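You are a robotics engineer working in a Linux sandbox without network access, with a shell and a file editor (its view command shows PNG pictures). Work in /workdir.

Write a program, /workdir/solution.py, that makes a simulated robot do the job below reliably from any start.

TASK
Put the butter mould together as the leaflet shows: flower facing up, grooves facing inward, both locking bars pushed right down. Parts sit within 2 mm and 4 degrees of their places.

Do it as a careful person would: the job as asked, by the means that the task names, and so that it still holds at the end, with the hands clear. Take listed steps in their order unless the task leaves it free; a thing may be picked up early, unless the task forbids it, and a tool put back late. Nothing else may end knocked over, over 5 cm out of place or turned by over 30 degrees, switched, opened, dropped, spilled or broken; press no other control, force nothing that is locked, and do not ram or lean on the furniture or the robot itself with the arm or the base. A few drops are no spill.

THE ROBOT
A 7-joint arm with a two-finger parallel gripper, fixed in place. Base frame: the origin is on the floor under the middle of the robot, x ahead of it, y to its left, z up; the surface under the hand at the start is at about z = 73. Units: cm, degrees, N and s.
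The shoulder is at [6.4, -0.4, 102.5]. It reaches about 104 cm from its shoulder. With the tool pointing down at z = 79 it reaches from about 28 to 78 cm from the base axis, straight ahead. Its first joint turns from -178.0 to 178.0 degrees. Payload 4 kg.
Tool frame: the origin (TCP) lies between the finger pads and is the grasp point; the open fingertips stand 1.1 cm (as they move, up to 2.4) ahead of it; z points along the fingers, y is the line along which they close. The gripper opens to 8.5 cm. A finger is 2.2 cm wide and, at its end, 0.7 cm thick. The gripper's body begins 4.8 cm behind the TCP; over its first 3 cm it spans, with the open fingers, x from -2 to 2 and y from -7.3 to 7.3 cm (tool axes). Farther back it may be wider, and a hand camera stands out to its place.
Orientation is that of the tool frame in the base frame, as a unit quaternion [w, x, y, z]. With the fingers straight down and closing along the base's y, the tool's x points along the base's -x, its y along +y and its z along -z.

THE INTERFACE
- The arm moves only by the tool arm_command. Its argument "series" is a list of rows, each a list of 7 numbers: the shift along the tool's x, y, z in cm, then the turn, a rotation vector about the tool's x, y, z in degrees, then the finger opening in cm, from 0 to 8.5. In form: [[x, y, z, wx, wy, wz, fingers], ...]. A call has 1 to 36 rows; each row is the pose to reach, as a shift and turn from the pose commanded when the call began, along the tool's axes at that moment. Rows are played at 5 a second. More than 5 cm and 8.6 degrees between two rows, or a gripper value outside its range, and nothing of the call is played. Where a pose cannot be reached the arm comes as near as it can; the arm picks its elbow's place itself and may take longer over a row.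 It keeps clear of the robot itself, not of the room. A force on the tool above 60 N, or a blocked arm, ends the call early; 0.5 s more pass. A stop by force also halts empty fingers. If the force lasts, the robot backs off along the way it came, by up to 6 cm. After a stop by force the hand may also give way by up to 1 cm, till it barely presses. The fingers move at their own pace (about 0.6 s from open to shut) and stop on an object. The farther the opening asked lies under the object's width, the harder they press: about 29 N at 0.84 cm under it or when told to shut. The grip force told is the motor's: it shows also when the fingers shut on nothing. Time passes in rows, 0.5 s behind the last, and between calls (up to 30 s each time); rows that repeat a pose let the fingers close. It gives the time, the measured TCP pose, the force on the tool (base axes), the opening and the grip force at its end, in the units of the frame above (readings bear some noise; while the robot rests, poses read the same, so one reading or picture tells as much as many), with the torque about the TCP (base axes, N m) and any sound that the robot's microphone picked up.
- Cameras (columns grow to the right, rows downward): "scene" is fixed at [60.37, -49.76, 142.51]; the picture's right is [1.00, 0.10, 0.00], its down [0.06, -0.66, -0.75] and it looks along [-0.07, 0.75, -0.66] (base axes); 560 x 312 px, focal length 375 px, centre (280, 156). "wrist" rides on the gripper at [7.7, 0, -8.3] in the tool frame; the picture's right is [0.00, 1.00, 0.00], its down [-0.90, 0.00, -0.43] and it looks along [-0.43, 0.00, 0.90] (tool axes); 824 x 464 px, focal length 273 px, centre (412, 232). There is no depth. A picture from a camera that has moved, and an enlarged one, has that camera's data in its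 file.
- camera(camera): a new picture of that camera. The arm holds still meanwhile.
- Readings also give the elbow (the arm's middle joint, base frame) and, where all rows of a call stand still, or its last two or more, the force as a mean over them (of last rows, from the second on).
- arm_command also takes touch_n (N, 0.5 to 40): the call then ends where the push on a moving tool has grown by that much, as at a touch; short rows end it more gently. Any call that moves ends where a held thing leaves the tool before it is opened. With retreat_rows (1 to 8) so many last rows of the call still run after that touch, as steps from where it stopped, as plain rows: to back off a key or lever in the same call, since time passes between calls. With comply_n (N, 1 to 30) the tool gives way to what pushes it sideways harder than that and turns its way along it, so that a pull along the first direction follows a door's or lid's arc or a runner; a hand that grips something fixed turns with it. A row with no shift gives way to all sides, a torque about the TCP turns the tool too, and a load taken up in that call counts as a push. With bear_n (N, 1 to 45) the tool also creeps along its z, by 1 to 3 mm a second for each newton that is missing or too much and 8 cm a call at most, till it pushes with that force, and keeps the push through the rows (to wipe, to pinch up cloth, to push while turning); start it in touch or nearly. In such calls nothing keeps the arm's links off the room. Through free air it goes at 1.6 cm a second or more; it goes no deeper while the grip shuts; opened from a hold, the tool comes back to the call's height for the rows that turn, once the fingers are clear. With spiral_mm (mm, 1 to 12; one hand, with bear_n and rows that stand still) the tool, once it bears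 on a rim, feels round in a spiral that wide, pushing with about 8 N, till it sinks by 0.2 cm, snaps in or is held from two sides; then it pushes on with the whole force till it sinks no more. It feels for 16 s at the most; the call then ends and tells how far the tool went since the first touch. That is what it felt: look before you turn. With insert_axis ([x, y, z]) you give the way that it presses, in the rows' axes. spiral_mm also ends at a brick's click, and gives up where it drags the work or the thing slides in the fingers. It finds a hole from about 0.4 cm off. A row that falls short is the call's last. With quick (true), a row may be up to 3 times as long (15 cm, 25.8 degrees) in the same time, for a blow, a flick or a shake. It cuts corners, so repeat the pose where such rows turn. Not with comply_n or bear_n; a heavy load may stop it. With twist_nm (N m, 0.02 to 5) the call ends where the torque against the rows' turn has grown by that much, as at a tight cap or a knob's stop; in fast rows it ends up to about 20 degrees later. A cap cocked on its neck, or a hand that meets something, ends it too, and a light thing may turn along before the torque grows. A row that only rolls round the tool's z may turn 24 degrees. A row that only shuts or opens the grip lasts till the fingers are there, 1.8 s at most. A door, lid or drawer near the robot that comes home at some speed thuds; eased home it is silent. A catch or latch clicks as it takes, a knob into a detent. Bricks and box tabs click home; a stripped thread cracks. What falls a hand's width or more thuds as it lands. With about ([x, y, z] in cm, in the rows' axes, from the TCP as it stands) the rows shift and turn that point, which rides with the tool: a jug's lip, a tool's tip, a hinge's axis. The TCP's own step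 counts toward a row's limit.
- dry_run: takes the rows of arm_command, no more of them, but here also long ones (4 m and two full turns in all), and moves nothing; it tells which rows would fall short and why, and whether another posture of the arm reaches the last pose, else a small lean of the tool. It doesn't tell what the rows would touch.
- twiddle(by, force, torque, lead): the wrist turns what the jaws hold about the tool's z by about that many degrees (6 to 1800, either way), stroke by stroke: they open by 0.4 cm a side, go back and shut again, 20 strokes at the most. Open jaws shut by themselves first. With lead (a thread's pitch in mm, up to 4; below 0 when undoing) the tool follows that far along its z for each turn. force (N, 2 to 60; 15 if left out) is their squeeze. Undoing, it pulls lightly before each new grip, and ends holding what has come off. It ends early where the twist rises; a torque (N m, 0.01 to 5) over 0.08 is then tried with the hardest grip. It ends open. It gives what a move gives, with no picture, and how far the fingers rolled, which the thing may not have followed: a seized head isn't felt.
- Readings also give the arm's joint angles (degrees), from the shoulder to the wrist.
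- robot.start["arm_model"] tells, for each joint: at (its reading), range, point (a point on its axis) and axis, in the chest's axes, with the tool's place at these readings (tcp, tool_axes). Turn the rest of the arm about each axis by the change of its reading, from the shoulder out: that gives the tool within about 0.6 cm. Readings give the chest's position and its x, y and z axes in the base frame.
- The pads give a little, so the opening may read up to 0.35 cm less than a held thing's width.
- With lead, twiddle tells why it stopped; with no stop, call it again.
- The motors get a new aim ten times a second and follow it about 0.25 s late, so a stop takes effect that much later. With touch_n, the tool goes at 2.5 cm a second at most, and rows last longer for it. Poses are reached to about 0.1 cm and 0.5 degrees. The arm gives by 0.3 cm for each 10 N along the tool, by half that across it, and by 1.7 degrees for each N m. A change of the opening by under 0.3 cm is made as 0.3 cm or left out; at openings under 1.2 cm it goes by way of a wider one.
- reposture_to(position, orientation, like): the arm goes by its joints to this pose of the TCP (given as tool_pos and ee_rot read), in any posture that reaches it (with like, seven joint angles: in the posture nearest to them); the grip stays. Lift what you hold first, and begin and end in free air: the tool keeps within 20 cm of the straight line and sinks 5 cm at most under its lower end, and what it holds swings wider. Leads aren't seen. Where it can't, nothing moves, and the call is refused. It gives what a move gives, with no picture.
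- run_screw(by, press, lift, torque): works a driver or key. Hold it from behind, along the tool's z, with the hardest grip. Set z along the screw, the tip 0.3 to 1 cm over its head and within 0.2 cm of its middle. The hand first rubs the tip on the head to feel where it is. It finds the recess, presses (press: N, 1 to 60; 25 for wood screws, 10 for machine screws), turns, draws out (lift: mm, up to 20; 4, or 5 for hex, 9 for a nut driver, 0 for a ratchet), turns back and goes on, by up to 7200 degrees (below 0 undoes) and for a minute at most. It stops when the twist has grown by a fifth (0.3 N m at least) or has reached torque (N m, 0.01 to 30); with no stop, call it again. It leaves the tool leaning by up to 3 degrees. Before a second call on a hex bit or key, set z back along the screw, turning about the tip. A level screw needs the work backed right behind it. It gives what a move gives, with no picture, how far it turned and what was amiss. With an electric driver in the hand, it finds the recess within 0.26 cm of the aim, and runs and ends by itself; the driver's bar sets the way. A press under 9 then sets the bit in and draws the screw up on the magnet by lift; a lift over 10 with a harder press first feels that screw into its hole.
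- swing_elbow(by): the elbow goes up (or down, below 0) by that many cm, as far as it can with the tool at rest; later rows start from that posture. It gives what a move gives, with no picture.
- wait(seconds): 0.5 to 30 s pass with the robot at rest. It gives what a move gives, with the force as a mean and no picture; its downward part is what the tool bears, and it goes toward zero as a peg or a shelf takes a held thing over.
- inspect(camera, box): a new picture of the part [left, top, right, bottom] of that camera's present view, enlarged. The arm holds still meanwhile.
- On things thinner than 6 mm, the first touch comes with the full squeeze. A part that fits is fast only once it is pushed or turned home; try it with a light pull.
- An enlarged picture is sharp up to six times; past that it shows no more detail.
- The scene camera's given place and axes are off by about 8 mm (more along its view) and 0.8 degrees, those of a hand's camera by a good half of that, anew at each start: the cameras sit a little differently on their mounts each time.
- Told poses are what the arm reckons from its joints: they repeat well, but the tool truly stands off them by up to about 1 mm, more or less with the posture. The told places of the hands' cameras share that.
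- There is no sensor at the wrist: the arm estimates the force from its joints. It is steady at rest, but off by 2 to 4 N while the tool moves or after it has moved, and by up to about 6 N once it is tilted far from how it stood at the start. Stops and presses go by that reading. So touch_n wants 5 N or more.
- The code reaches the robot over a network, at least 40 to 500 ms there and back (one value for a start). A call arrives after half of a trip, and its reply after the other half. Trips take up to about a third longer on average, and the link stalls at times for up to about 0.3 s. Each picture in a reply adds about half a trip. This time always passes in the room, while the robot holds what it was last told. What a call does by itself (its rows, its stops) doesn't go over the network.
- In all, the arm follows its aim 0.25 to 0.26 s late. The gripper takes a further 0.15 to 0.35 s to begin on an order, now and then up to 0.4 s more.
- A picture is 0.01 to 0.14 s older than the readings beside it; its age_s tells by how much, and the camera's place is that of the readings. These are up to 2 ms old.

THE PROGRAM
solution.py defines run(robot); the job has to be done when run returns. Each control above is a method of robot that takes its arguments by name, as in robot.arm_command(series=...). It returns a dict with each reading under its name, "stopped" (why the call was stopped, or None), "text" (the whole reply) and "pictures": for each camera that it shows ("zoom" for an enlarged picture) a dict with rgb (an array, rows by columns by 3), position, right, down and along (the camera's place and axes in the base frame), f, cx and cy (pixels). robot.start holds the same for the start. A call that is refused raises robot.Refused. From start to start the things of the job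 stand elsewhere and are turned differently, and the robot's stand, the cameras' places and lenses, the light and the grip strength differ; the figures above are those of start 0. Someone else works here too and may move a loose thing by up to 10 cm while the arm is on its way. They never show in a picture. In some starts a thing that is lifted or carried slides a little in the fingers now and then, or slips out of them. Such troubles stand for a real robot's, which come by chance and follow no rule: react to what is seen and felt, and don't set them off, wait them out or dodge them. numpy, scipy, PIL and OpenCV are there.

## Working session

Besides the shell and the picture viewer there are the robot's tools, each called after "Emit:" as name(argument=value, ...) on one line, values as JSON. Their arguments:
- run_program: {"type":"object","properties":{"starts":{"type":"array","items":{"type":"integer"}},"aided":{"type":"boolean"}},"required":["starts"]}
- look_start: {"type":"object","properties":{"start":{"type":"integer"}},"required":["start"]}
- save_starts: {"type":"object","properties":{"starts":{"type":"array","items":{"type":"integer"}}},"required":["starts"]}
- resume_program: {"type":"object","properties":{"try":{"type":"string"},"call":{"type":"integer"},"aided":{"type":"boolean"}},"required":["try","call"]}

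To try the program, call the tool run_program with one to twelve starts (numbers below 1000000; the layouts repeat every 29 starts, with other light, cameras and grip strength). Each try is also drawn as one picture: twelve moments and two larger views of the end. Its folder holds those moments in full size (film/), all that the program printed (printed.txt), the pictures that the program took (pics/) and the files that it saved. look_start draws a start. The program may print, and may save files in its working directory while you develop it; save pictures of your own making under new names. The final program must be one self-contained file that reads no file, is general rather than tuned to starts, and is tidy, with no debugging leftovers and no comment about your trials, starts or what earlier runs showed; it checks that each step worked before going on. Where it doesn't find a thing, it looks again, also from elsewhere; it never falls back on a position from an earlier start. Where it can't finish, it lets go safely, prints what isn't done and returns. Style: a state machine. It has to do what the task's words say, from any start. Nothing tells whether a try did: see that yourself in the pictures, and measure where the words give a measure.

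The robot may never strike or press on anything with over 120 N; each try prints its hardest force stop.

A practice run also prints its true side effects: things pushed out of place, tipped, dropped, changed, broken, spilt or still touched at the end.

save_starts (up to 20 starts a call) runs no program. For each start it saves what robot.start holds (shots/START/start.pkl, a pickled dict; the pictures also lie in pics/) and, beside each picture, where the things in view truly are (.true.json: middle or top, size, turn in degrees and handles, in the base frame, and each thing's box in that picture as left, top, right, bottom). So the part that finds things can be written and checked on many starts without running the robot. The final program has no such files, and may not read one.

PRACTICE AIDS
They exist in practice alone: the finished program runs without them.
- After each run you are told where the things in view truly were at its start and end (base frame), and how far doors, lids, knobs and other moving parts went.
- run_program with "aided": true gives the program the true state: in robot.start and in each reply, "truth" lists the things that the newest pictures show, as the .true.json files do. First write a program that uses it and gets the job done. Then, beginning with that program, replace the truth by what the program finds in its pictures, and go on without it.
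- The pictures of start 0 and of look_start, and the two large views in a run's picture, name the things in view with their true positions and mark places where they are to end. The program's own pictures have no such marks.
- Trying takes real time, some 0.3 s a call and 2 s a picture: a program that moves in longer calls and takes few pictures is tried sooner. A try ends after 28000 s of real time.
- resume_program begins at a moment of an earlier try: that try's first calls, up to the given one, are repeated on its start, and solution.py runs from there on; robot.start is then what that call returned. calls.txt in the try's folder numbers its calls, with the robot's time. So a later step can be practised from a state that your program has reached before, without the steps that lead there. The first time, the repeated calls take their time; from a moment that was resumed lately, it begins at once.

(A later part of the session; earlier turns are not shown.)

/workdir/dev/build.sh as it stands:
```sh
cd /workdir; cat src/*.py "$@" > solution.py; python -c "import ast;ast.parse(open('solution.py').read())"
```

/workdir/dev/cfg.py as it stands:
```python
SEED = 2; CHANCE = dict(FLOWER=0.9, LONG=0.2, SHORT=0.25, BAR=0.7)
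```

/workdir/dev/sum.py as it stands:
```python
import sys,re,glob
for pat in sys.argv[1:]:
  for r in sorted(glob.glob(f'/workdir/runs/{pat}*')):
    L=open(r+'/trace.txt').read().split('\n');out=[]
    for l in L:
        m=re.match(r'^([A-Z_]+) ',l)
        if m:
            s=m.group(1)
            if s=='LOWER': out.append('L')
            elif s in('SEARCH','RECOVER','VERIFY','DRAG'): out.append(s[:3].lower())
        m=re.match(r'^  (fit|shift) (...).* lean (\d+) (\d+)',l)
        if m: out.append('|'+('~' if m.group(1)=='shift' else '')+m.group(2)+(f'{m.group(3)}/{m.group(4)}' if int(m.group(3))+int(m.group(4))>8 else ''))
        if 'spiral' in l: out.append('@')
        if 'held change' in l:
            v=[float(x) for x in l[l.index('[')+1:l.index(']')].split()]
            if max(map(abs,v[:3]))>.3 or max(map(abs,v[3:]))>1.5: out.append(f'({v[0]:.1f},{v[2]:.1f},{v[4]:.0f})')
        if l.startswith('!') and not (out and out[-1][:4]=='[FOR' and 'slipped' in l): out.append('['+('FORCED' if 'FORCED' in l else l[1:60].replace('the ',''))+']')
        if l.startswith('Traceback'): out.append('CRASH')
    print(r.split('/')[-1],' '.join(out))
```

Emit:
run_program(starts=[32,34,35,36,38,39,41,42,49,50,53,56], aided=true)

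```text
start 32: the program ran to its end; ended at 316 s after 156 calls; force stops 0; side effects: none; picture: runs/022_start32/film.png
truly, at the start (base frame, cm): carved flower block middle [62.9, 6.7, 74.1], turned -18.0 degrees; long grooved board middle [28.1, 50.1, 77.4], turned -127.0 degrees; short end board middle [68.3, 18.8, 76.9], turned -51.0 degrees; dark locking bar middle [36.7, 40.0, 74.5], turned 116.0 degrees; long grooved board middle [33.0, 46.6, 77.4], turned 53.0 degrees; short end board middle [72.1, 14.2, 76.9], turned -51.0 degrees; dark locking bar middle [51.0, 19.5, 74.5], turned -116.0 degrees; gold cone disc middle [73.4, -5.5, 76.0], turned -45.0 degrees; silver cone disc middle [79.6, -11.7, 76.0], turned -45.0 degrees; silver cone disc middle [79.5, 0.7, 76.0], turned -45.0 degrees; slotted end rest middle [70.2, 16.5, 74.2], turned -51.0 degrees; gold cone disc middle [85.7, -5.5, 76.0], turned -45.0 degrees; pegged draining board middle [85.7, -5.5, 75.0], turned -45.0 degrees; silver cone disc middle [85.7, -17.8, 76.0], turned -45.0 degrees; gold cone disc middle [85.7, 6.8, 76.0], turned -45.0 degrees
truly, at the end (base frame, cm): carved flower block middle [50.5, 35.0, 75.7], turned -45.0 degrees; long grooved board middle [53.1, 37.5, 77.8], turned 135.0 degrees; short end board middle [46.7, 38.9, 78.3], turned -45.0 degrees; dark locking bar middle [55.8, 29.8, 80.9], turned 135.0 degrees; long grooved board middle [48.1, 32.6, 77.8], turned -45.0 degrees; short end board middle [54.4, 31.2, 78.3], turned -46.0 degrees; dark locking bar middle [45.3, 40.2, 80.9], turned -46.0 degrees; leaflet middle [66.1, 47.1, 86.3], turned -49.0 degrees; slotted side rest middle [30.6, 48.4, 74.2], turned -37.0 degrees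; slotted end rest middle [70.2, 16.5, 74.2], turned -52.0 degrees
The butter mould is put together.

start 34: the program ran to its end; ended at 318 s after 158 calls; force stops 0; side effects: none; picture: runs/022_start34/film.png
truly, at the start (base frame, cm): carved flower block middle [63.4, 10.8, 74.1], turned 96.0 degrees; long grooved board middle [27.6, 49.6, 77.4], turned -125.0 degrees; short end board middle [64.5, 26.6, 76.9], turned -58.0 degrees; dark locking bar middle [24.2, 36.2, 74.5], turned 38.0 degrees; long grooved board middle [32.5, 46.2, 77.4], turned 55.0 degrees; short end board middle [67.7, 21.5, 76.9], turned -58.0 degrees; dark locking bar middle [36.8, 30.0, 74.5], turned 26.0 degrees; slotted end rest middle [66.1, 24.0, 74.2], turned -58.0 degrees; gold cone disc middle [73.4, -5.5, 76.0], turned -45.0 degrees
truly, at the end (base frame, cm): carved flower block middle [50.6, 35.0, 75.7], turned -45.0 degrees; long grooved board middle [53.0, 37.5, 77.8], turned 135.0 degrees; short end board middle [46.7, 38.9, 78.3], turned -45.0 degrees; dark locking bar middle [45.3, 40.3, 80.9], turned -45.0 degrees; long grooved board middle [48.0, 32.5, 77.8], turned -45.0 degrees; short end board middle [54.4, 31.1, 78.3], turned -45.0 degrees; dark locking bar middle [55.7, 29.8, 80.9], turned -45.0 degrees; leaflet middle [60.7, 53.5, 86.3], turned -49.0 degrees; slotted end rest middle [66.2, 23.9, 74.2], turned -59.0 degrees; slotted side rest middle [30.1, 47.9, 74.2], turned -35.0 degrees
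The butter mould is put together.

start 35: the program ran to its end; ended at 357 s after 156 calls; force stops 0; side effects: none; picture: runs/022_start35/film.png
truly, at the start (base frame, cm): carved flower block middle [62.8, 12.6, 74.1], turned 134.0 degrees; long grooved board middle [33.1, 50.4, 77.4], turned -143.0 degrees; short end board middle [65.8, 24.2, 76.9], turned -46.0 degrees; dark locking bar middle [35.1, 30.1, 74.5], turned 56.0 degrees; long grooved board middle [36.7, 45.6, 77.4], turned 37.0 degrees; short end board middle [70.0, 19.9, 76.9], turned -46.0 degrees; dark locking bar middle [49.2, 19.3, 74.5], turned -10.0 degrees; gold cone disc middle [73.4, -5.5, 76.0], turned -45.0 degrees; slotted end rest middle [67.9, 22.0, 74.2], turned -46.0 degrees; silver cone disc middle [79.5, 0.6, 76.0], turned -45.0 degrees
truly, at the end (base frame, cm): carved flower block middle [50.6, 35.0, 75.7], turned 135.0 degrees; long grooved board middle [53.0, 37.5, 77.8], turned 135.0 degrees; short end board middle [46.7, 38.9, 78.3], turned -45.0 degrees; dark locking bar middle [55.8, 29.8, 80.9], turned 135.0 degrees; long grooved board middle [48.1, 32.6, 77.8], turned -45.0 degrees; short end board middle [54.5, 31.2, 78.3], turned -45.0 degrees; dark locking bar middle [45.3, 40.3, 80.9], turned -45.0 degrees; leaflet middle [62.6, 53.0, 86.3], turned -48.0 degrees; slotted side rest middle [35.0, 48.0, 74.2], turned -53.0 degrees; slotted end rest middle [67.8, 22.1, 74.2], turned -48.0 degrees
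The butter mould is put together.

start 36: the program ran to its end; ended at 328 s after 171 calls; force stops 0; side effects: none; picture: runs/022_start36/film.png
truly, at the start (base frame, cm): carved flower block middle [70.1, 10.7, 74.1], turned -59.0 degrees; long grooved board middle [40.2, 54.1, 77.4], turned -141.0 degrees; short end board middle [78.9, 22.5, 76.9], turned -54.0 degrees; dark locking bar middle [43.5, 27.2, 74.5], turned -95.0 degrees; long grooved board middle [44.0, 49.4, 77.4], turned 39.0 degrees; short end board middle [82.4, 17.6, 76.9], turned -54.0 degrees; dark locking bar middle [55.5, 21.5, 74.5], turned -124.0 degrees; slotted side rest middle [42.1, 51.7, 74.2], turned -51.0 degrees; leaflet middle [74.5, 49.3, 86.3], turned -44.0 degrees; slotted end rest middle [80.6, 20.1, 74.2], turned -54.0 degrees
truly, at the end (base frame, cm): carved flower block middle [57.6, 35.0, 75.7], turned -45.0 degrees; long grooved board middle [60.1, 37.5, 77.8], turned 135.0 degrees; short end board middle [53.8, 38.9, 78.3], turned -44.0 degrees; dark locking bar middle [52.4, 40.2, 80.9], turned -44.0 degrees; long grooved board middle [55.2, 32.5, 77.8], turned -45.0 degrees; short end board middle [61.5, 31.2, 78.3], turned -45.0 degrees; dark locking bar middle [62.8, 29.8, 80.9], turned -45.0 degrees; leaflet middle [74.5, 49.3, 86.3], turned -44.0 degrees; slotted side rest middle [42.1, 51.8, 74.2], turned -51.0 degrees; slotted end rest middle [80.5, 20.2, 74.2], turned -54.0 degrees
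The butter mould is put together.

start 38: the program ran to its end; ended at 458 s after 194 calls; force stops 0; side effects: none; picture: runs/022_start38/film.png
truly, at the start (base frame, cm): carved flower block middle [71.5, 9.5, 74.1], turned -73.0 degrees; long grooved board middle [40.2, 43.5, 77.4], turned -156.0 degrees; short end board middle [80.9, 18.2, 76.9], turned -74.0 degrees; dark locking bar middle [53.2, 25.9, 74.5], turned -167.0 degrees; long grooved board middle [42.6, 38.0, 77.4], turned 24.0 degrees; short end board middle [82.6, 12.5, 76.9], turned -74.0 degrees; dark locking bar middle [71.7, 22.5, 74.5], turned 141.0 degrees; gold cone disc middle [84.0, -9.0, 76.0], turned -45.0 degrees; slotted end rest middle [81.7, 15.4, 74.2], turned -74.0 degrees; silver cone disc middle [90.2, -2.9, 76.0], turned -45.0 degrees; silver cone disc middle [90.2, -15.2, 76.0], turned -45.0 degrees
truly, at the end (base frame, cm): carved flower block middle [61.1, 31.5, 75.7], turned -45.0 degrees; long grooved board middle [63.7, 33.9, 77.8], turned 135.0 degrees; short end board middle [57.3, 35.4, 78.3], turned -45.0 degrees; dark locking bar middle [55.9, 36.7, 80.9], turned -45.0 degrees; long grooved board middle [58.7, 29.0, 77.8], turned -45.0 degrees; short end board middle [65.0, 27.6, 78.3], turned -45.0 degrees; dark locking bar middle [66.4, 26.3, 80.9], turned 135.0 degrees; leaflet middle [81.2, 39.7, 86.3], turned -44.0 degrees; slotted side rest middle [41.4, 40.8, 74.2], turned -67.0 degrees; slotted end rest middle [81.7, 15.4, 74.2], turned -74.0 degrees
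The butter mould is put together.

start 39: the program ran to its end; ended at 359 s after 178 calls; force stops 0; side effects: none; picture: runs/022_start39/film.png
truly, at the start (base frame, cm): carved flower block middle [59.6, 18.5, 74.1], turned -84.0 degrees; long grooved board middle [31.8, 57.5, 77.4], turned -135.0 degrees; short end board middle [66.0, 28.9, 76.9], turned -59.0 degrees; dark locking bar middle [36.3, 40.7, 74.5], turned -81.0 degrees; long grooved board middle [36.1, 53.3, 77.4], turned 45.0 degrees; short end board middle [69.0, 23.8, 76.9], turned -59.0 degrees; dark locking bar middle [59.9, 32.1, 74.5], turned 144.0 degrees; slotted side rest middle [34.0, 55.4, 74.2], turned -45.0 degrees
truly, at the end (base frame, cm): carved flower block middle [50.5, 42.1, 75.7], turned 135.0 degrees; long grooved board middle [53.0, 44.6, 77.8], turned 135.0 degrees; short end board middle [46.7, 46.0, 78.3], turned -45.0 degrees; dark locking bar middle [45.3, 47.3, 80.9], turned -45.0 degrees; long grooved board middle [48.0, 39.6, 77.8], turned -45.0 degrees; short end board middle [54.4, 38.3, 78.3], turned -45.0 degrees; dark locking bar middle [55.8, 36.8, 80.9], turned 135.0 degrees; leaflet middle [71.1, 48.6, 86.3], turned -48.0 degrees; slotted side rest middle [33.9, 55.4, 74.2], turned -45.0 degrees; slotted end rest middle [67.7, 26.3, 74.2], turned -61.0 degrees
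The butter mould is put together.

start 41: the program ran to its end; ended at 322 s after 152 calls; force stops 0; side effects: none; picture: runs/022_start41/film.png
truly, at the start (base frame, cm): carved flower block middle [76.8, 6.1, 74.1], turned -127.0 degrees; long grooved board middle [38.2, 44.3, 77.4], turned -141.0 degrees; short end board middle [68.5, 20.8, 76.9], turned -54.0 degrees; dark locking bar middle [41.2, 29.2, 74.5], turned 161.0 degrees; long grooved board middle [41.9, 39.7, 77.4], turned 39.0 degrees; short end board middle [72.1, 15.9, 76.9], turned -54.0 degrees; dark locking bar middle [53.3, 18.0, 74.5], turned 47.0 degrees; slotted side rest middle [40.0, 42.0, 74.2], turned -51.0 degrees; leaflet middle [66.5, 46.8, 86.3], turned -49.0 degrees
truly, at the end (base frame, cm): carved flower block middle [57.6, 28.0, 75.7], turned 135.0 degrees; long grooved board middle [60.1, 30.5, 77.8], turned 135.0 degrees; short end board middle [61.5, 24.1, 78.3], turned -45.0 degrees; dark locking bar middle [52.4, 33.2, 80.9], turned 135.0 degrees; long grooved board middle [55.1, 25.5, 77.8], turned -45.0 degrees; short end board middle [53.8, 31.9, 78.3], turned -45.0 degrees; dark locking bar middle [62.8, 22.7, 80.9], turned 135.0 degrees; leaflet middle [66.5, 46.8, 86.3], turned -49.0 degrees; slotted end rest middle [70.3, 18.3, 74.2], turned -54.0 degrees; slotted side rest middle [40.1, 41.9, 74.2], turned -51.0 degrees
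The butter mould is put together.

start 42: the program ran to its end; ended at 326 s after 160 calls; force stops 0; side effects: none; picture: runs/022_start42/film.png
truly, at the start (base frame, cm): carved flower block middle [84.4, 5.7, 74.1], turned -59.0 degrees; long grooved board middle [36.6, 44.0, 77.4], turned -125.0 degrees; short end board middle [72.7, 16.7, 76.9], turned -41.0 degrees; dark locking bar middle [44.0, 29.3, 74.5], turned -155.0 degrees; long grooved board middle [41.5, 40.6, 77.4], turned 55.0 degrees; short end board middle [77.3, 12.8, 76.9], turned -41.0 degrees; dark locking bar middle [59.1, 14.7, 74.5], turned -20.0 degrees; slotted side rest middle [39.1, 42.3, 74.2], turned -35.0 degrees; leaflet middle [75.5, 43.0, 86.3], turned -35.0 degrees; slotted end rest middle [75.0, 14.7, 74.2], turned -41.0 degrees
truly, at the end (base frame, cm): carved flower block middle [61.2, 31.5, 75.7], turned -45.0 degrees; long grooved board middle [63.7, 33.9, 77.8], turned 135.0 degrees; short end board middle [57.3, 35.4, 78.3], turned -45.0 degrees; dark locking bar middle [66.4, 26.2, 80.9], turned 135.0 degrees; long grooved board middle [58.7, 29.0, 77.8], turned -45.0 degrees; short end board middle [65.1, 27.7, 78.3], turned -45.0 degrees; dark locking bar middle [55.9, 36.7, 80.9], turned -45.0 degrees; leaflet middle [75.5, 43.0, 86.3], turned -35.0 degrees; slotted end rest middle [74.8, 15.0, 74.2], turned -41.0 degrees; slotted side rest middle [38.9, 42.4, 74.2], turned -35.0 degrees
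The butter mould is put together.

start 49: the program ran to its end; ended at 318 s after 156 calls; force stops 0; side effects: none; picture: runs/022_start49/film.png
truly, at the start (base frame, cm): carved flower block middle [53.0, 18.5, 74.1], turned 97.0 degrees; long grooved board middle [72.1, -30.3, 77.4], turned 14.0 degrees; short end board middle [69.9, 13.2, 76.9], turned 87.0 degrees; dark locking bar middle [82.3, -10.8, 74.5], turned -172.0 degrees; long grooved board middle [70.6, -24.5, 77.4], turned -166.0 degrees; short end board middle [70.3, 19.2, 76.9], turned 87.0 degrees; dark locking bar middle [73.9, 6.5, 74.5], turned -94.0 degrees; gold cone disc middle [64.6, 35.8, 76.0], turned 90.0 degrees; slotted end rest middle [70.1, 16.2, 74.2], turned 87.0 degrees; silver cone disc middle [64.6, 44.5, 76.0], turned 90.0 degrees; silver cone disc middle [73.3, 35.8, 76.0], turned 90.0 degrees; gold cone disc middle [73.3, 44.5, 76.0], turned 90.0 degrees; gold cone disc middle [64.6, 53.2, 76.0], turned 90.0 degrees; leaflet middle [50.3, -12.4, 86.3], turned 89.0 degrees; pegged draining board middle [73.3, 44.5, 75.0], turned 90.0 degrees; gold cone disc middle [82.0, 35.8, 76.0], turned 90.0 degrees
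truly, at the end (base frame, cm): carved flower block middle [69.5, -9.0, 75.7], turned -90.0 degrees; long grooved board middle [66.0, -9.0, 77.8], turned -90.0 degrees; short end board middle [69.5, -3.5, 78.3], turned 90.0 degrees; dark locking bar middle [69.5, -16.4, 80.9], turned -90.0 degrees; long grooved board middle [73.0, -9.0, 77.8], turned 90.0 degrees; short end board middle [69.5, -14.5, 78.3], turned 90.0 degrees; dark locking bar middle [69.5, -1.7, 80.9], turned -90.0 degrees; leaflet middle [50.3, -12.4, 86.3], turned 89.0 degrees; slotted side rest middle [71.2, -27.2, 74.2], turned 104.0 degrees; slotted end rest middle [70.1, 16.5, 74.2], turned 87.0 degrees
The butter mould is put together.

start 50: the program ran to its end; ended at 333 s after 158 calls; force stops 0; side effects: none; picture: runs/022_start50/film.png
truly, at the start (base frame, cm): carved flower block middle [69.1, 6.5, 74.1], turned 92.0 degrees; long grooved board middle [34.5, 44.9, 77.4], turned -133.0 degrees; short end board middle [72.2, 22.6, 76.9], turned -52.0 degrees; dark locking bar middle [46.9, 25.7, 74.5], turned 102.0 degrees; long grooved board middle [38.9, 40.8, 77.4], turned 47.0 degrees; short end board middle [75.9, 17.8, 76.9], turned -52.0 degrees; dark locking bar middle [61.8, 22.1, 74.5], turned 113.0 degrees; gold cone disc middle [80.5, -5.5, 76.0], turned -45.0 degrees; slotted end rest middle [74.0, 20.2, 74.2], turned -52.0 degrees; silver cone disc middle [86.6, 0.6, 76.0], turned -45.0 degrees
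truly, at the end (base frame, cm): carved flower block middle [57.6, 35.0, 75.7], turned -45.0 degrees; long grooved board middle [60.1, 37.5, 77.8], turned 135.0 degrees; short end board middle [53.8, 38.9, 78.3], turned -45.0 degrees; dark locking bar middle [52.4, 40.2, 80.9], turned 135.0 degrees; long grooved board middle [55.2, 32.5, 77.8], turned -45.0 degrees; short end board middle [61.5, 31.2, 78.3], turned -45.0 degrees; dark locking bar middle [62.9, 29.8, 80.9], turned 135.0 degrees; leaflet middle [68.4, 52.3, 86.3], turned -48.0 degrees; slotted side rest middle [36.7, 42.8, 74.2], turned -43.0 degrees; slotted end rest middle [74.0, 20.2, 74.2], turned -52.0 degrees
The butter mould is put together.

start 53: the program ran to its end; ended at 341 s after 153 calls; force stops 0; side effects: none; picture: runs/022_start53/film.png
truly, at the start (base frame, cm): carved flower block middle [65.1, 11.4, 74.1], turned -105.0 degrees; long grooved board middle [39.4, 53.8, 77.4], turned -137.0 degrees; short end board middle [75.4, 20.4, 76.9], turned -58.0 degrees; dark locking bar middle [39.6, 36.1, 74.5], turned -7.0 degrees; long grooved board middle [43.5, 49.5, 77.4], turned 43.0 degrees; short end board middle [78.6, 15.3, 76.9], turned -58.0 degrees; dark locking bar middle [49.6, 28.7, 74.5], turned 30.0 degrees
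truly, at the end (base frame, cm): carved flower block middle [57.6, 35.0, 75.7], turned 135.0 degrees; long grooved board middle [60.1, 37.5, 77.8], turned 135.0 degrees; short end board middle [53.8, 38.9, 78.3], turned -45.0 degrees; dark locking bar middle [52.4, 40.3, 80.9], turned -45.0 degrees; long grooved board middle [55.1, 32.5, 77.8], turned -45.0 degrees; short end board middle [61.5, 31.2, 78.3], turned -45.0 degrees; dark locking bar middle [62.8, 29.8, 80.9], turned -45.0 degrees; leaflet middle [74.6, 48.6, 86.3], turned -47.0 degrees; slotted side rest middle [41.4, 51.6, 74.2], turned -47.0 degrees; slotted end rest middle [77.1, 17.8, 74.2], turned -58.0 degrees
The butter mould is put together.

start 56: the program ran to its end; ended at 491 s after 208 calls; force stops 0; side effects: none; picture: runs/022_start56/film.png
truly, at the start (base frame, cm): carved flower block middle [75.6, 6.5, 74.1], turned -26.0 degrees; long grooved board middle [40.6, 42.0, 77.4], turned -131.0 degrees; short end board middle [77.1, 17.5, 76.9], turned -18.0 degrees; dark locking bar middle [63.3, 14.1, 74.5], turned 84.0 degrees; long grooved board middle [45.1, 38.1, 77.4], turned 49.0 degrees; short end board middle [82.7, 15.6, 76.9], turned -18.0 degrees; dark locking bar middle [57.0, 10.0, 74.5], turned 35.0 degrees; gold cone disc middle [87.5, -12.6, 76.0], turned -45.0 degrees
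truly, at the end (base frame, cm): carved flower block middle [64.7, 27.9, 75.7], turned -45.0 degrees; long grooved board middle [67.2, 30.4, 77.8], turned 135.0 degrees; short end board middle [60.8, 31.8, 78.3], turned -45.0 degrees; dark locking bar middle [69.9, 22.7, 80.9], turned 135.0 degrees; long grooved board middle [62.2, 25.5, 77.8], turned -45.0 degrees; short end board middle [68.6, 24.1, 78.3], turned -45.0 degrees; dark locking bar middle [59.5, 33.2, 80.9], turned 135.0 degrees; leaflet middle [78.3, 44.8, 86.3], turned -45.0 degrees; slotted end rest middle [80.0, 16.5, 74.2], turned -18.0 degrees; slotted side rest middle [42.9, 40.1, 74.2], turned -40.0 degrees
The butter mould is put together.
```

```bash
cd /workdir; python dev/sum.py 022
```

```text
022_start32 |flo L @ |lon L |lon L |end L |end L |loc L |loc L ver
022_start34 |flo L |lon L @ |lon L @ |end L |end L |loc L |loc L ver
022_start35 |flo L |lon L |lon L |end L |end L |loc L |loc L ver
022_start36 |flo [part slipped out of fingers] rec sea |flo L |lon L |lon L |end8/8 (0.0,-0.6,-0) L |end16/16 L |loc L |loc L ver
022_start38 |flo L |lon L |lon L |end8/8 L |end16/16 L |loc [part slipped out of fingers] rec sea |~loc45/45 L sea |loc58/32 L |loc L ver
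022_start39 |flo [flower block is not where it was] rec sea |flo L |lon L |lon L |end (-0.0,-0.6,0) L |end L |loc L |loc [part slipped out of fingers] rec sea |loc L ver
022_start41 |flo L |lon L |lon L |end L |end L |loc L |loc11/0 (-0.0,-0.0,-2) (-0.0,0.2,2) L ver
022_start42 |flo33/32 L |lon L |lon L |end (0.1,0.1,-2) (-0.1,-0.0,2) L |end L |loc L |loc L ver
022_start49 |flo L @ |lon L |lon8/8 L |end L |end L |loc L |loc10/8 L ver
022_start50 |flo L |lon L |lon L @ |end L |end L |loc L |loc L ver
022_start53 |flo (-0.0,-0.6,0) L |lon L |lon (-0.0,-0.3,0) L |end L |end8/8 (0.0,-0.6,-0) L |loc L |loc L ver
022_start56 |flo L |lon L |lon [part slipped out of fingers] rec sea |lon L |end8/8 L |end32/32 L |loc [part slipped out of fingers] rec sea |~loc45/45 (-0.4,0.0,-0) L sea |loc50/40 L |loc L ver
```

```bash
cd /workdir; cp -r src dev/src_v4; echo "SEED = 3; CHANCE = dict(FLOWER=0.8, LONG=0.25, SHORT=0.25, BAR=0.6)" > dev/cfg.py; bash dev/build.sh dev/hooks.py dev/x_drop.py dev/cfg.py
```

```text
(no output)
```

Emit:
run_program(starts=[0,1,4,11,14,15,18,20,22,25], aided=true)

```text
start 0: the program ran to its end; ended at 333 s after 152 calls; force stops 0; side effects: none; picture: runs/023_start0/film.png
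truly, at the start (base frame, cm): carved flower block middle [73.1, -3.3, 74.1], turned 144.0 degrees; long grooved board middle [36.3, 40.6, 77.4], turned -129.0 degrees; short end board middle [72.1, 11.8, 76.9], turned -17.0 degrees; dark locking bar middle [41.7, 24.1, 74.5], turned 92.0 degrees; long grooved board middle [40.9, 36.8, 77.4], turned 51.0 degrees; short end board middle [77.9, 10.1, 76.9], turned -17.0 degrees; dark locking bar middle [54.2, 13.3, 74.5], turned 72.0 degrees; slotted side rest middle [38.6, 38.7, 74.2], turned -39.0 degrees
truly, at the end (base frame, cm): carved flower block middle [57.6, 27.9, 75.7], turned 135.0 degrees; long grooved board middle [60.1, 30.4, 77.8], turned 135.0 degrees; short end board middle [53.8, 31.8, 78.3], turned -45.0 degrees; dark locking bar middle [52.4, 33.2, 80.9], turned 135.0 degrees; long grooved board middle [55.2, 25.4, 77.8], turned -45.0 degrees; short end board middle [61.5, 24.1, 78.3], turned -45.0 degrees; dark locking bar middle [62.9, 22.7, 80.9], turned 135.0 degrees; leaflet middle [77.6, 34.1, 86.3], turned -40.0 degrees; slotted side rest middle [38.5, 38.7, 74.2], turned -39.0 degrees; slotted end rest middle [74.9, 10.9, 74.2], turned -16.0 degrees
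The butter mould is put together.

start 1: the program ran to its end; ended at 468 s after 221 calls; force stops 0; side effects: none; picture: runs/023_start1/film.png
truly, at the start (base frame, cm): carved flower block middle [65.6, 6.4, 74.1], turned -21.0 degrees; long grooved board middle [30.4, 52.6, 77.4], turned -126.0 degrees; short end board middle [61.9, 25.9, 76.9], turned -53.0 degrees; dark locking bar middle [36.7, 31.9, 74.5], turned 101.0 degrees; long grooved board middle [35.2, 49.1, 77.4], turned 54.0 degrees; short end board middle [65.5, 21.2, 76.9], turned -53.0 degrees; dark locking bar middle [52.3, 22.4, 74.5], turned 80.0 degrees; gold cone disc middle [73.4, -5.5, 76.0], turned -45.0 degrees; silver cone disc middle [79.6, -11.7, 76.0], turned -45.0 degrees; silver cone disc middle [79.5, 0.7, 76.0], turned -45.0 degrees; silver cone disc middle [85.7, -17.8, 76.0], turned -45.0 degrees; gold cone disc middle [85.7, -5.5, 76.0], turned -45.0 degrees
truly, at the end (base frame, cm): carved flower block middle [50.6, 35.0, 75.7], turned -45.0 degrees; long grooved board middle [48.1, 32.6, 77.8], turned -45.0 degrees; short end board middle [46.7, 38.9, 78.3], turned -45.0 degrees; dark locking bar middle [45.3, 40.2, 80.9], turned 135.0 degrees; long grooved board middle [53.0, 37.5, 77.8], turned 135.0 degrees; short end board middle [54.4, 31.2, 78.3], turned -45.0 degrees; dark locking bar middle [55.8, 29.8, 80.9], turned 135.0 degrees; leaflet middle [64.7, 50.2, 86.3], turned -46.0 degrees; slotted end rest middle [63.6, 23.6, 74.2], turned -53.0 degrees; slotted side rest middle [32.7, 50.9, 74.2], turned -37.0 degrees
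The butter mould is put together.

start 4: the program ran to its end; ended at 533 s after 212 calls; force stops 0; side effects: none; picture: runs/023_start4/film.png
truly, at the start (base frame, cm): carved flower block middle [68.3, 13.3, 74.1], turned -51.0 degrees; long grooved board middle [40.5, 44.4, 77.4], turned -105.0 degrees; short end board middle [79.7, 15.5, 76.9], turned -61.0 degrees; dark locking bar middle [44.8, 27.5, 74.5], turned 37.0 degrees; long grooved board middle [46.3, 42.8, 77.4], turned 75.0 degrees; short end board middle [82.7, 10.2, 76.9], turned -61.0 degrees; dark locking bar middle [54.1, 17.0, 74.5], turned 44.0 degrees; gold cone disc middle [84.0, -9.0, 76.0], turned -45.0 degrees
truly, at the end (base frame, cm): carved flower block middle [61.1, 31.5, 75.7], turned -45.0 degrees; long grooved board middle [64.7, 39.8, 74.9], turned 135.0 degrees; short end board middle [79.7, 15.5, 76.9], turned -61.0 degrees; dark locking bar middle [44.8, 27.5, 74.5], turned 37.0 degrees; long grooved board middle [46.3, 42.8, 77.4], turned 75.0 degrees; short end board middle [82.7, 10.2, 76.9], turned -61.0 degrees; dark locking bar middle [54.1, 17.0, 74.5], turned 44.0 degrees; leaflet middle [74.2, 50.1, 86.3], turned -45.0 degrees; slotted side rest middle [43.4, 43.6, 74.2], turned -15.0 degrees; slotted end rest middle [81.2, 12.8, 74.2], turned -61.0 degrees
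Not done: long board, long board, end board, end board, locking bar, locking bar

start 11: the program ran to its end; ended at 401 s after 191 calls; force stops 0; side effects: none; picture: runs/023_start11/film.png
truly, at the start (base frame, cm): carved flower block middle [72.0, 10.0, 74.1], turned -5.0 degrees; long grooved board middle [36.3, 52.0, 77.4], turned -127.0 degrees; short end board middle [70.9, 28.2, 76.9], turned -53.0 degrees; dark locking bar middle [47.2, 36.3, 74.5], turned 162.0 degrees; long grooved board middle [41.0, 48.4, 77.4], turned 53.0 degrees; short end board middle [74.6, 23.4, 76.9], turned -53.0 degrees; dark locking bar middle [54.5, 27.8, 74.5], turned 5.0 degrees; gold cone disc middle [80.5, 1.6, 76.0], turned -45.0 degrees; slotted end rest middle [72.8, 25.8, 74.2], turned -53.0 degrees
truly, at the end (base frame, cm): carved flower block middle [57.6, 42.1, 75.7], turned -45.0 degrees; long grooved board middle [60.1, 44.6, 77.8], turned 135.0 degrees; short end board middle [53.8, 46.0, 78.3], turned -45.0 degrees; dark locking bar middle [52.4, 47.3, 80.9], turned 135.0 degrees; long grooved board middle [55.2, 39.6, 77.8], turned -45.0 degrees; short end board middle [61.5, 38.3, 78.3], turned -45.0 degrees; dark locking bar middle [62.9, 36.8, 80.9], turned -45.0 degrees; leaflet middle [78.1, 46.8, 86.3], turned -54.0 degrees; slotted side rest middle [38.6, 50.2, 74.2], turned -37.0 degrees; slotted end rest middle [72.8, 25.8, 74.2], turned -54.0 degrees
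The butter mould is put together.

start 14: the program ran to its end; ended at 356 s after 171 calls; force stops 0; side effects: none; picture: runs/023_start14/film.png
truly, at the start (base frame, cm): carved flower block middle [46.8, 34.5, 74.1], turned -42.0 degrees; long grooved board middle [31.2, 58.5, 77.4], turned -150.0 degrees; short end board middle [63.1, 24.1, 76.9], turned -47.0 degrees; dark locking bar middle [39.5, 42.2, 74.5], turned -7.0 degrees; long grooved board middle [34.2, 53.3, 77.4], turned 30.0 degrees; short end board middle [67.2, 19.7, 76.9], turned -47.0 degrees; dark locking bar middle [54.0, 27.9, 74.5], turned 118.0 degrees; slotted side rest middle [32.7, 55.9, 74.2], turned -60.0 degrees
truly, at the end (base frame, cm): carved flower block middle [54.1, 45.6, 75.7], turned -45.0 degrees; long grooved board middle [56.6, 48.1, 77.8], turned 135.0 degrees; short end board middle [50.2, 49.5, 78.3], turned -45.0 degrees; dark locking bar middle [59.3, 40.4, 80.9], turned -45.0 degrees; long grooved board middle [51.6, 43.1, 77.8], turned -45.0 degrees; short end board middle [58.0, 41.8, 78.3], turned -45.0 degrees; dark locking bar middle [48.8, 50.9, 80.9], turned 135.0 degrees; leaflet middle [70.4, 57.1, 86.3], turned -43.0 degrees; slotted side rest middle [32.7, 55.8, 74.2], turned -60.0 degrees; slotted end rest middle [65.0, 22.0, 74.2], turned -47.0 degrees
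The butter mould is put together.

start 15: the program ran to its end; ended at 360 s after 175 calls; force stops 0; side effects: none; picture: runs/023_start15/film.png
truly, at the start (base frame, cm): carved flower block middle [72.0, 12.9, 74.1], turned 110.0 degrees; long grooved board middle [29.8, 43.8, 77.4], turned -125.0 degrees; short end board middle [58.9, 21.6, 76.9], turned -11.0 degrees; dark locking bar middle [37.0, 30.7, 74.5], turned 159.0 degrees; long grooved board middle [34.7, 40.4, 77.4], turned 55.0 degrees; short end board middle [64.7, 20.4, 76.9], turned -11.0 degrees; dark locking bar middle [58.2, 10.5, 74.5], turned 74.0 degrees; gold cone disc middle [73.4, -5.5, 76.0], turned -45.0 degrees; silver cone disc middle [79.5, 0.7, 76.0], turned -45.0 degrees; silver cone disc middle [79.6, -11.7, 76.0], turned -45.0 degrees; slotted end rest middle [61.8, 21.0, 74.2], turned -11.0 degrees; gold cone disc middle [85.7, -5.5, 76.0], turned -45.0 degrees; gold cone disc middle [85.7, 6.8, 76.0], turned -45.0 degrees; pegged draining board middle [85.7, -5.5, 75.0], turned -45.0 degrees; silver cone disc middle [85.7, -17.8, 76.0], turned -45.0 degrees
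truly, at the end (base frame, cm): carved flower block middle [50.5, 35.0, 75.7], turned 135.0 degrees; long grooved board middle [53.0, 37.5, 77.8], turned 135.0 degrees; short end board middle [46.7, 38.9, 78.3], turned -45.0 degrees; dark locking bar middle [45.3, 40.3, 80.9], turned 135.0 degrees; long grooved board middle [48.0, 32.5, 77.8], turned -45.0 degrees; short end board middle [54.4, 31.2, 78.3], turned -45.0 degrees; dark locking bar middle [55.8, 29.8, 80.9], turned 135.0 degrees; leaflet middle [68.8, 45.8, 86.3], turned -47.0 degrees; slotted end rest middle [61.8, 21.0, 74.2], turned -12.0 degrees; slotted side rest middle [32.3, 42.1, 74.2], turned -35.0 degrees
The butter mould is put together.

start 18: the program ran to its end; ended at 378 s after 174 calls; force stops 0; side effects: none; picture: runs/023_start18/film.png
truly, at the start (base frame, cm): carved flower block middle [67.8, 9.8, 74.1], turned 0.0 degrees; long grooved board middle [33.1, 47.5, 77.4], turned -126.0 degrees; short end board middle [70.7, 22.9, 76.9], turned -18.0 degrees; dark locking bar middle [43.8, 28.8, 74.5], turned -120.0 degrees; long grooved board middle [37.9, 44.0, 77.4], turned 54.0 degrees; short end board middle [76.4, 21.0, 76.9], turned -18.0 degrees; dark locking bar middle [52.8, 20.6, 74.5], turned -6.0 degrees
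truly, at the end (base frame, cm): carved flower block middle [57.6, 35.0, 75.7], turned 135.0 degrees; long grooved board middle [60.1, 37.5, 77.8], turned 135.0 degrees; short end board middle [53.8, 38.9, 78.3], turned -45.0 degrees; dark locking bar middle [62.9, 29.7, 80.9], turned -45.0 degrees; long grooved board middle [55.2, 32.5, 77.8], turned -45.0 degrees; short end board middle [61.6, 31.1, 78.3], turned -45.0 degrees; dark locking bar middle [52.4, 40.2, 80.9], turned -45.0 degrees; leaflet middle [74.7, 46.5, 86.3], turned -44.0 degrees; slotted end rest middle [73.4, 22.0, 74.2], turned -18.0 degrees; slotted side rest middle [35.5, 45.8, 74.2], turned -37.0 degrees
The butter mould is put together.

start 20: the program ran to its end; ended at 394 s after 168 calls; force stops 0; side effects: none; picture: runs/023_start20/film.png
truly, at the start (base frame, cm): carved flower block middle [53.0, 18.5, 74.1], turned 97.0 degrees; long grooved board middle [72.1, -30.3, 77.4], turned 14.0 degrees; short end board middle [69.9, 13.2, 76.9], turned 87.0 degrees; dark locking bar middle [82.3, -10.8, 74.5], turned -172.0 degrees; long grooved board middle [70.6, -24.5, 77.4], turned -166.0 degrees; short end board middle [70.3, 19.2, 76.9], turned 87.0 degrees; dark locking bar middle [73.9, 6.5, 74.5], turned -94.0 degrees; leaflet middle [50.3, -12.4, 86.3], turned 89.0 degrees; gold cone disc middle [64.6, 35.8, 76.0], turned 90.0 degrees; slotted end rest middle [70.1, 16.2, 74.2], turned 87.0 degrees; silver cone disc middle [64.6, 44.5, 76.0], turned 90.0 degrees; silver cone disc middle [73.3, 35.8, 76.0], turned 90.0 degrees
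truly, at the end (base frame, cm): carved flower block middle [69.5, -9.0, 75.7], turned -90.0 degrees; long grooved board middle [66.0, -9.0, 77.8], turned -90.0 degrees; short end board middle [69.6, -3.6, 78.3], turned 90.0 degrees; dark locking bar middle [69.5, -16.4, 80.9], turned -90.0 degrees; long grooved board middle [73.0, -9.0, 77.8], turned 90.0 degrees; short end board middle [69.5, -14.5, 78.3], turned 90.0 degrees; dark locking bar middle [69.5, -1.6, 80.9], turned -90.0 degrees; leaflet middle [50.2, -12.4, 86.3], turned 89.0 degrees; slotted side rest middle [71.3, -27.3, 74.2], turned 104.0 degrees; slotted end rest middle [70.1, 16.2, 74.2], turned 87.0 degrees
The butter mould is put together.

start 22: the program ran to its end; ended at 492 s after 226 calls; force stops 0; side effects: none; picture: runs/023_start22/film.png
truly, at the start (base frame, cm): carved flower block middle [71.0, -0.5, 74.1], turned -82.0 degrees; long grooved board middle [34.6, 42.6, 77.4], turned -128.0 degrees; short end board middle [74.1, 17.2, 76.9], turned -45.0 degrees; dark locking bar middle [43.1, 29.4, 74.5], turned -18.0 degrees; long grooved board middle [39.3, 38.9, 77.4], turned 52.0 degrees; short end board middle [78.3, 12.9, 76.9], turned -45.0 degrees; dark locking bar middle [56.3, 9.2, 74.5], turned 177.0 degrees
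truly, at the end (base frame, cm): carved flower block middle [57.6, 27.9, 75.7], turned -45.0 degrees; long grooved board middle [60.1, 30.4, 77.8], turned 135.0 degrees; short end board middle [53.8, 31.8, 78.3], turned 135.0 degrees; dark locking bar middle [52.4, 33.2, 80.9], turned -45.0 degrees; long grooved board middle [55.1, 25.5, 77.8], turned -45.0 degrees; short end board middle [61.5, 24.1, 78.3], turned -45.0 degrees; dark locking bar middle [62.9, 22.8, 80.9], turned 135.0 degrees; leaflet middle [78.9, 36.4, 86.3], turned -46.0 degrees; slotted side rest middle [37.1, 40.6, 74.2], turned -38.0 degrees; slotted end rest middle [76.3, 15.0, 74.2], turned -45.0 degrees
The butter mould is put together.

start 25: the program ran to its end; ended at 387 s after 171 calls; force stops 0; side effects: none; picture: runs/023_start25/film.png
truly, at the start (base frame, cm): carved flower block middle [63.2, 5.6, 74.1], turned -121.0 degrees; long grooved board middle [40.4, 41.7, 77.4], turned -123.0 degrees; short end board middle [74.3, 19.6, 76.9], turned -40.0 degrees; dark locking bar middle [43.9, 21.3, 74.5], turned -147.0 degrees; long grooved board middle [45.4, 38.4, 77.4], turned 57.0 degrees; short end board middle [78.9, 15.7, 76.9], turned -40.0 degrees; dark locking bar middle [53.9, 12.4, 74.5], turned -139.0 degrees; slotted side rest middle [42.9, 40.1, 74.2], turned -33.0 degrees; leaflet middle [72.1, 44.8, 86.3], turned -45.0 degrees
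truly, at the end (base frame, cm): carved flower block middle [57.6, 28.0, 75.7], turned 135.0 degrees; long grooved board middle [60.1, 30.4, 77.8], turned 135.0 degrees; short end board middle [53.8, 31.8, 78.3], turned -45.0 degrees; dark locking bar middle [62.9, 22.7, 80.9], turned -45.0 degrees; long grooved board middle [55.2, 25.4, 77.8], turned -45.0 degrees; short end board middle [61.5, 24.1, 78.3], turned -45.0 degrees; dark locking bar middle [52.4, 33.2, 80.9], turned -45.0 degrees; leaflet middle [72.1, 44.8, 86.3], turned -45.0 degrees; slotted side rest middle [42.9, 40.0, 74.2], turned -33.0 degrees; slotted end rest middle [76.6, 17.6, 74.2], turned -40.0 degrees
The butter mould is put together.
```

```bash
cd /workdir; python dev/sum.py 023
```

```text
023_start0 |flo L |lon L |lon L |end L |end L |loc L |loc L ver
023_start1 |flo [flower block is not where it was] rec sea |flo [part slipped out of fingers] rec sea |flo L |lon [FORCED] rec sea |~lon31/45 L sea |lon58/32 (0.0,-0.6,-0) L |lon L |end L |end L |loc (0.1,-0.9,-1) L |loc24/24 L ver
023_start11 |flo [flower block is not where it was] rec sea |flo [FORCED] rec sea |flo L |lon L |lon L |end [FORCED] rec sea |end L |end L |loc L |loc [FORCED] rec sea ver
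023_start14 |flo L |lon L @ |lon L |end L |end L |loc [FORCED] (0.1,-0.9,9) L |loc (-0.1,0.2,2) [FORCED] rec sea ver
023_start15 |flo [FORCED] rec sea |flo L |lon L |lon L |end L |end L |loc [FORCED] rec sea |loc L ver
023_start18 |flo [FORCED] rec sea |flo11/0 L |lon L |lon L |end L |end8/8 L |loc L |loc [FORCED] rec sea ver
023_start20 |flo [FORCED] rec sea |flo L |lon L |lon8/8 L |end L |end L |loc L |loc10/8 [FORCED] rec sea ver
023_start22 |flo [FORCED] rec sea |lon L |lon L |end [FORCED] rec sea |~end60/30 L sea |end L |end8/8 L |loc (-0.0,0.1,2) [FORCED] rec sea |loc [FORCED] rec sea |loc L ver
023_start25 |flo [flower block is not where it was] rec sea |flo L |lon L |lon L |end L |end8/8 L |loc L |loc [FORCED] rec sea ver
023_start4 |flo [flower block is not where it was] rec sea |flo [FORCED] rec sea |flo L |lon [FORCED] rec sea dra sea dra sea dra sea dra sea dra sea dra sea dra sea dra sea dra sea dra sea dra sea
```

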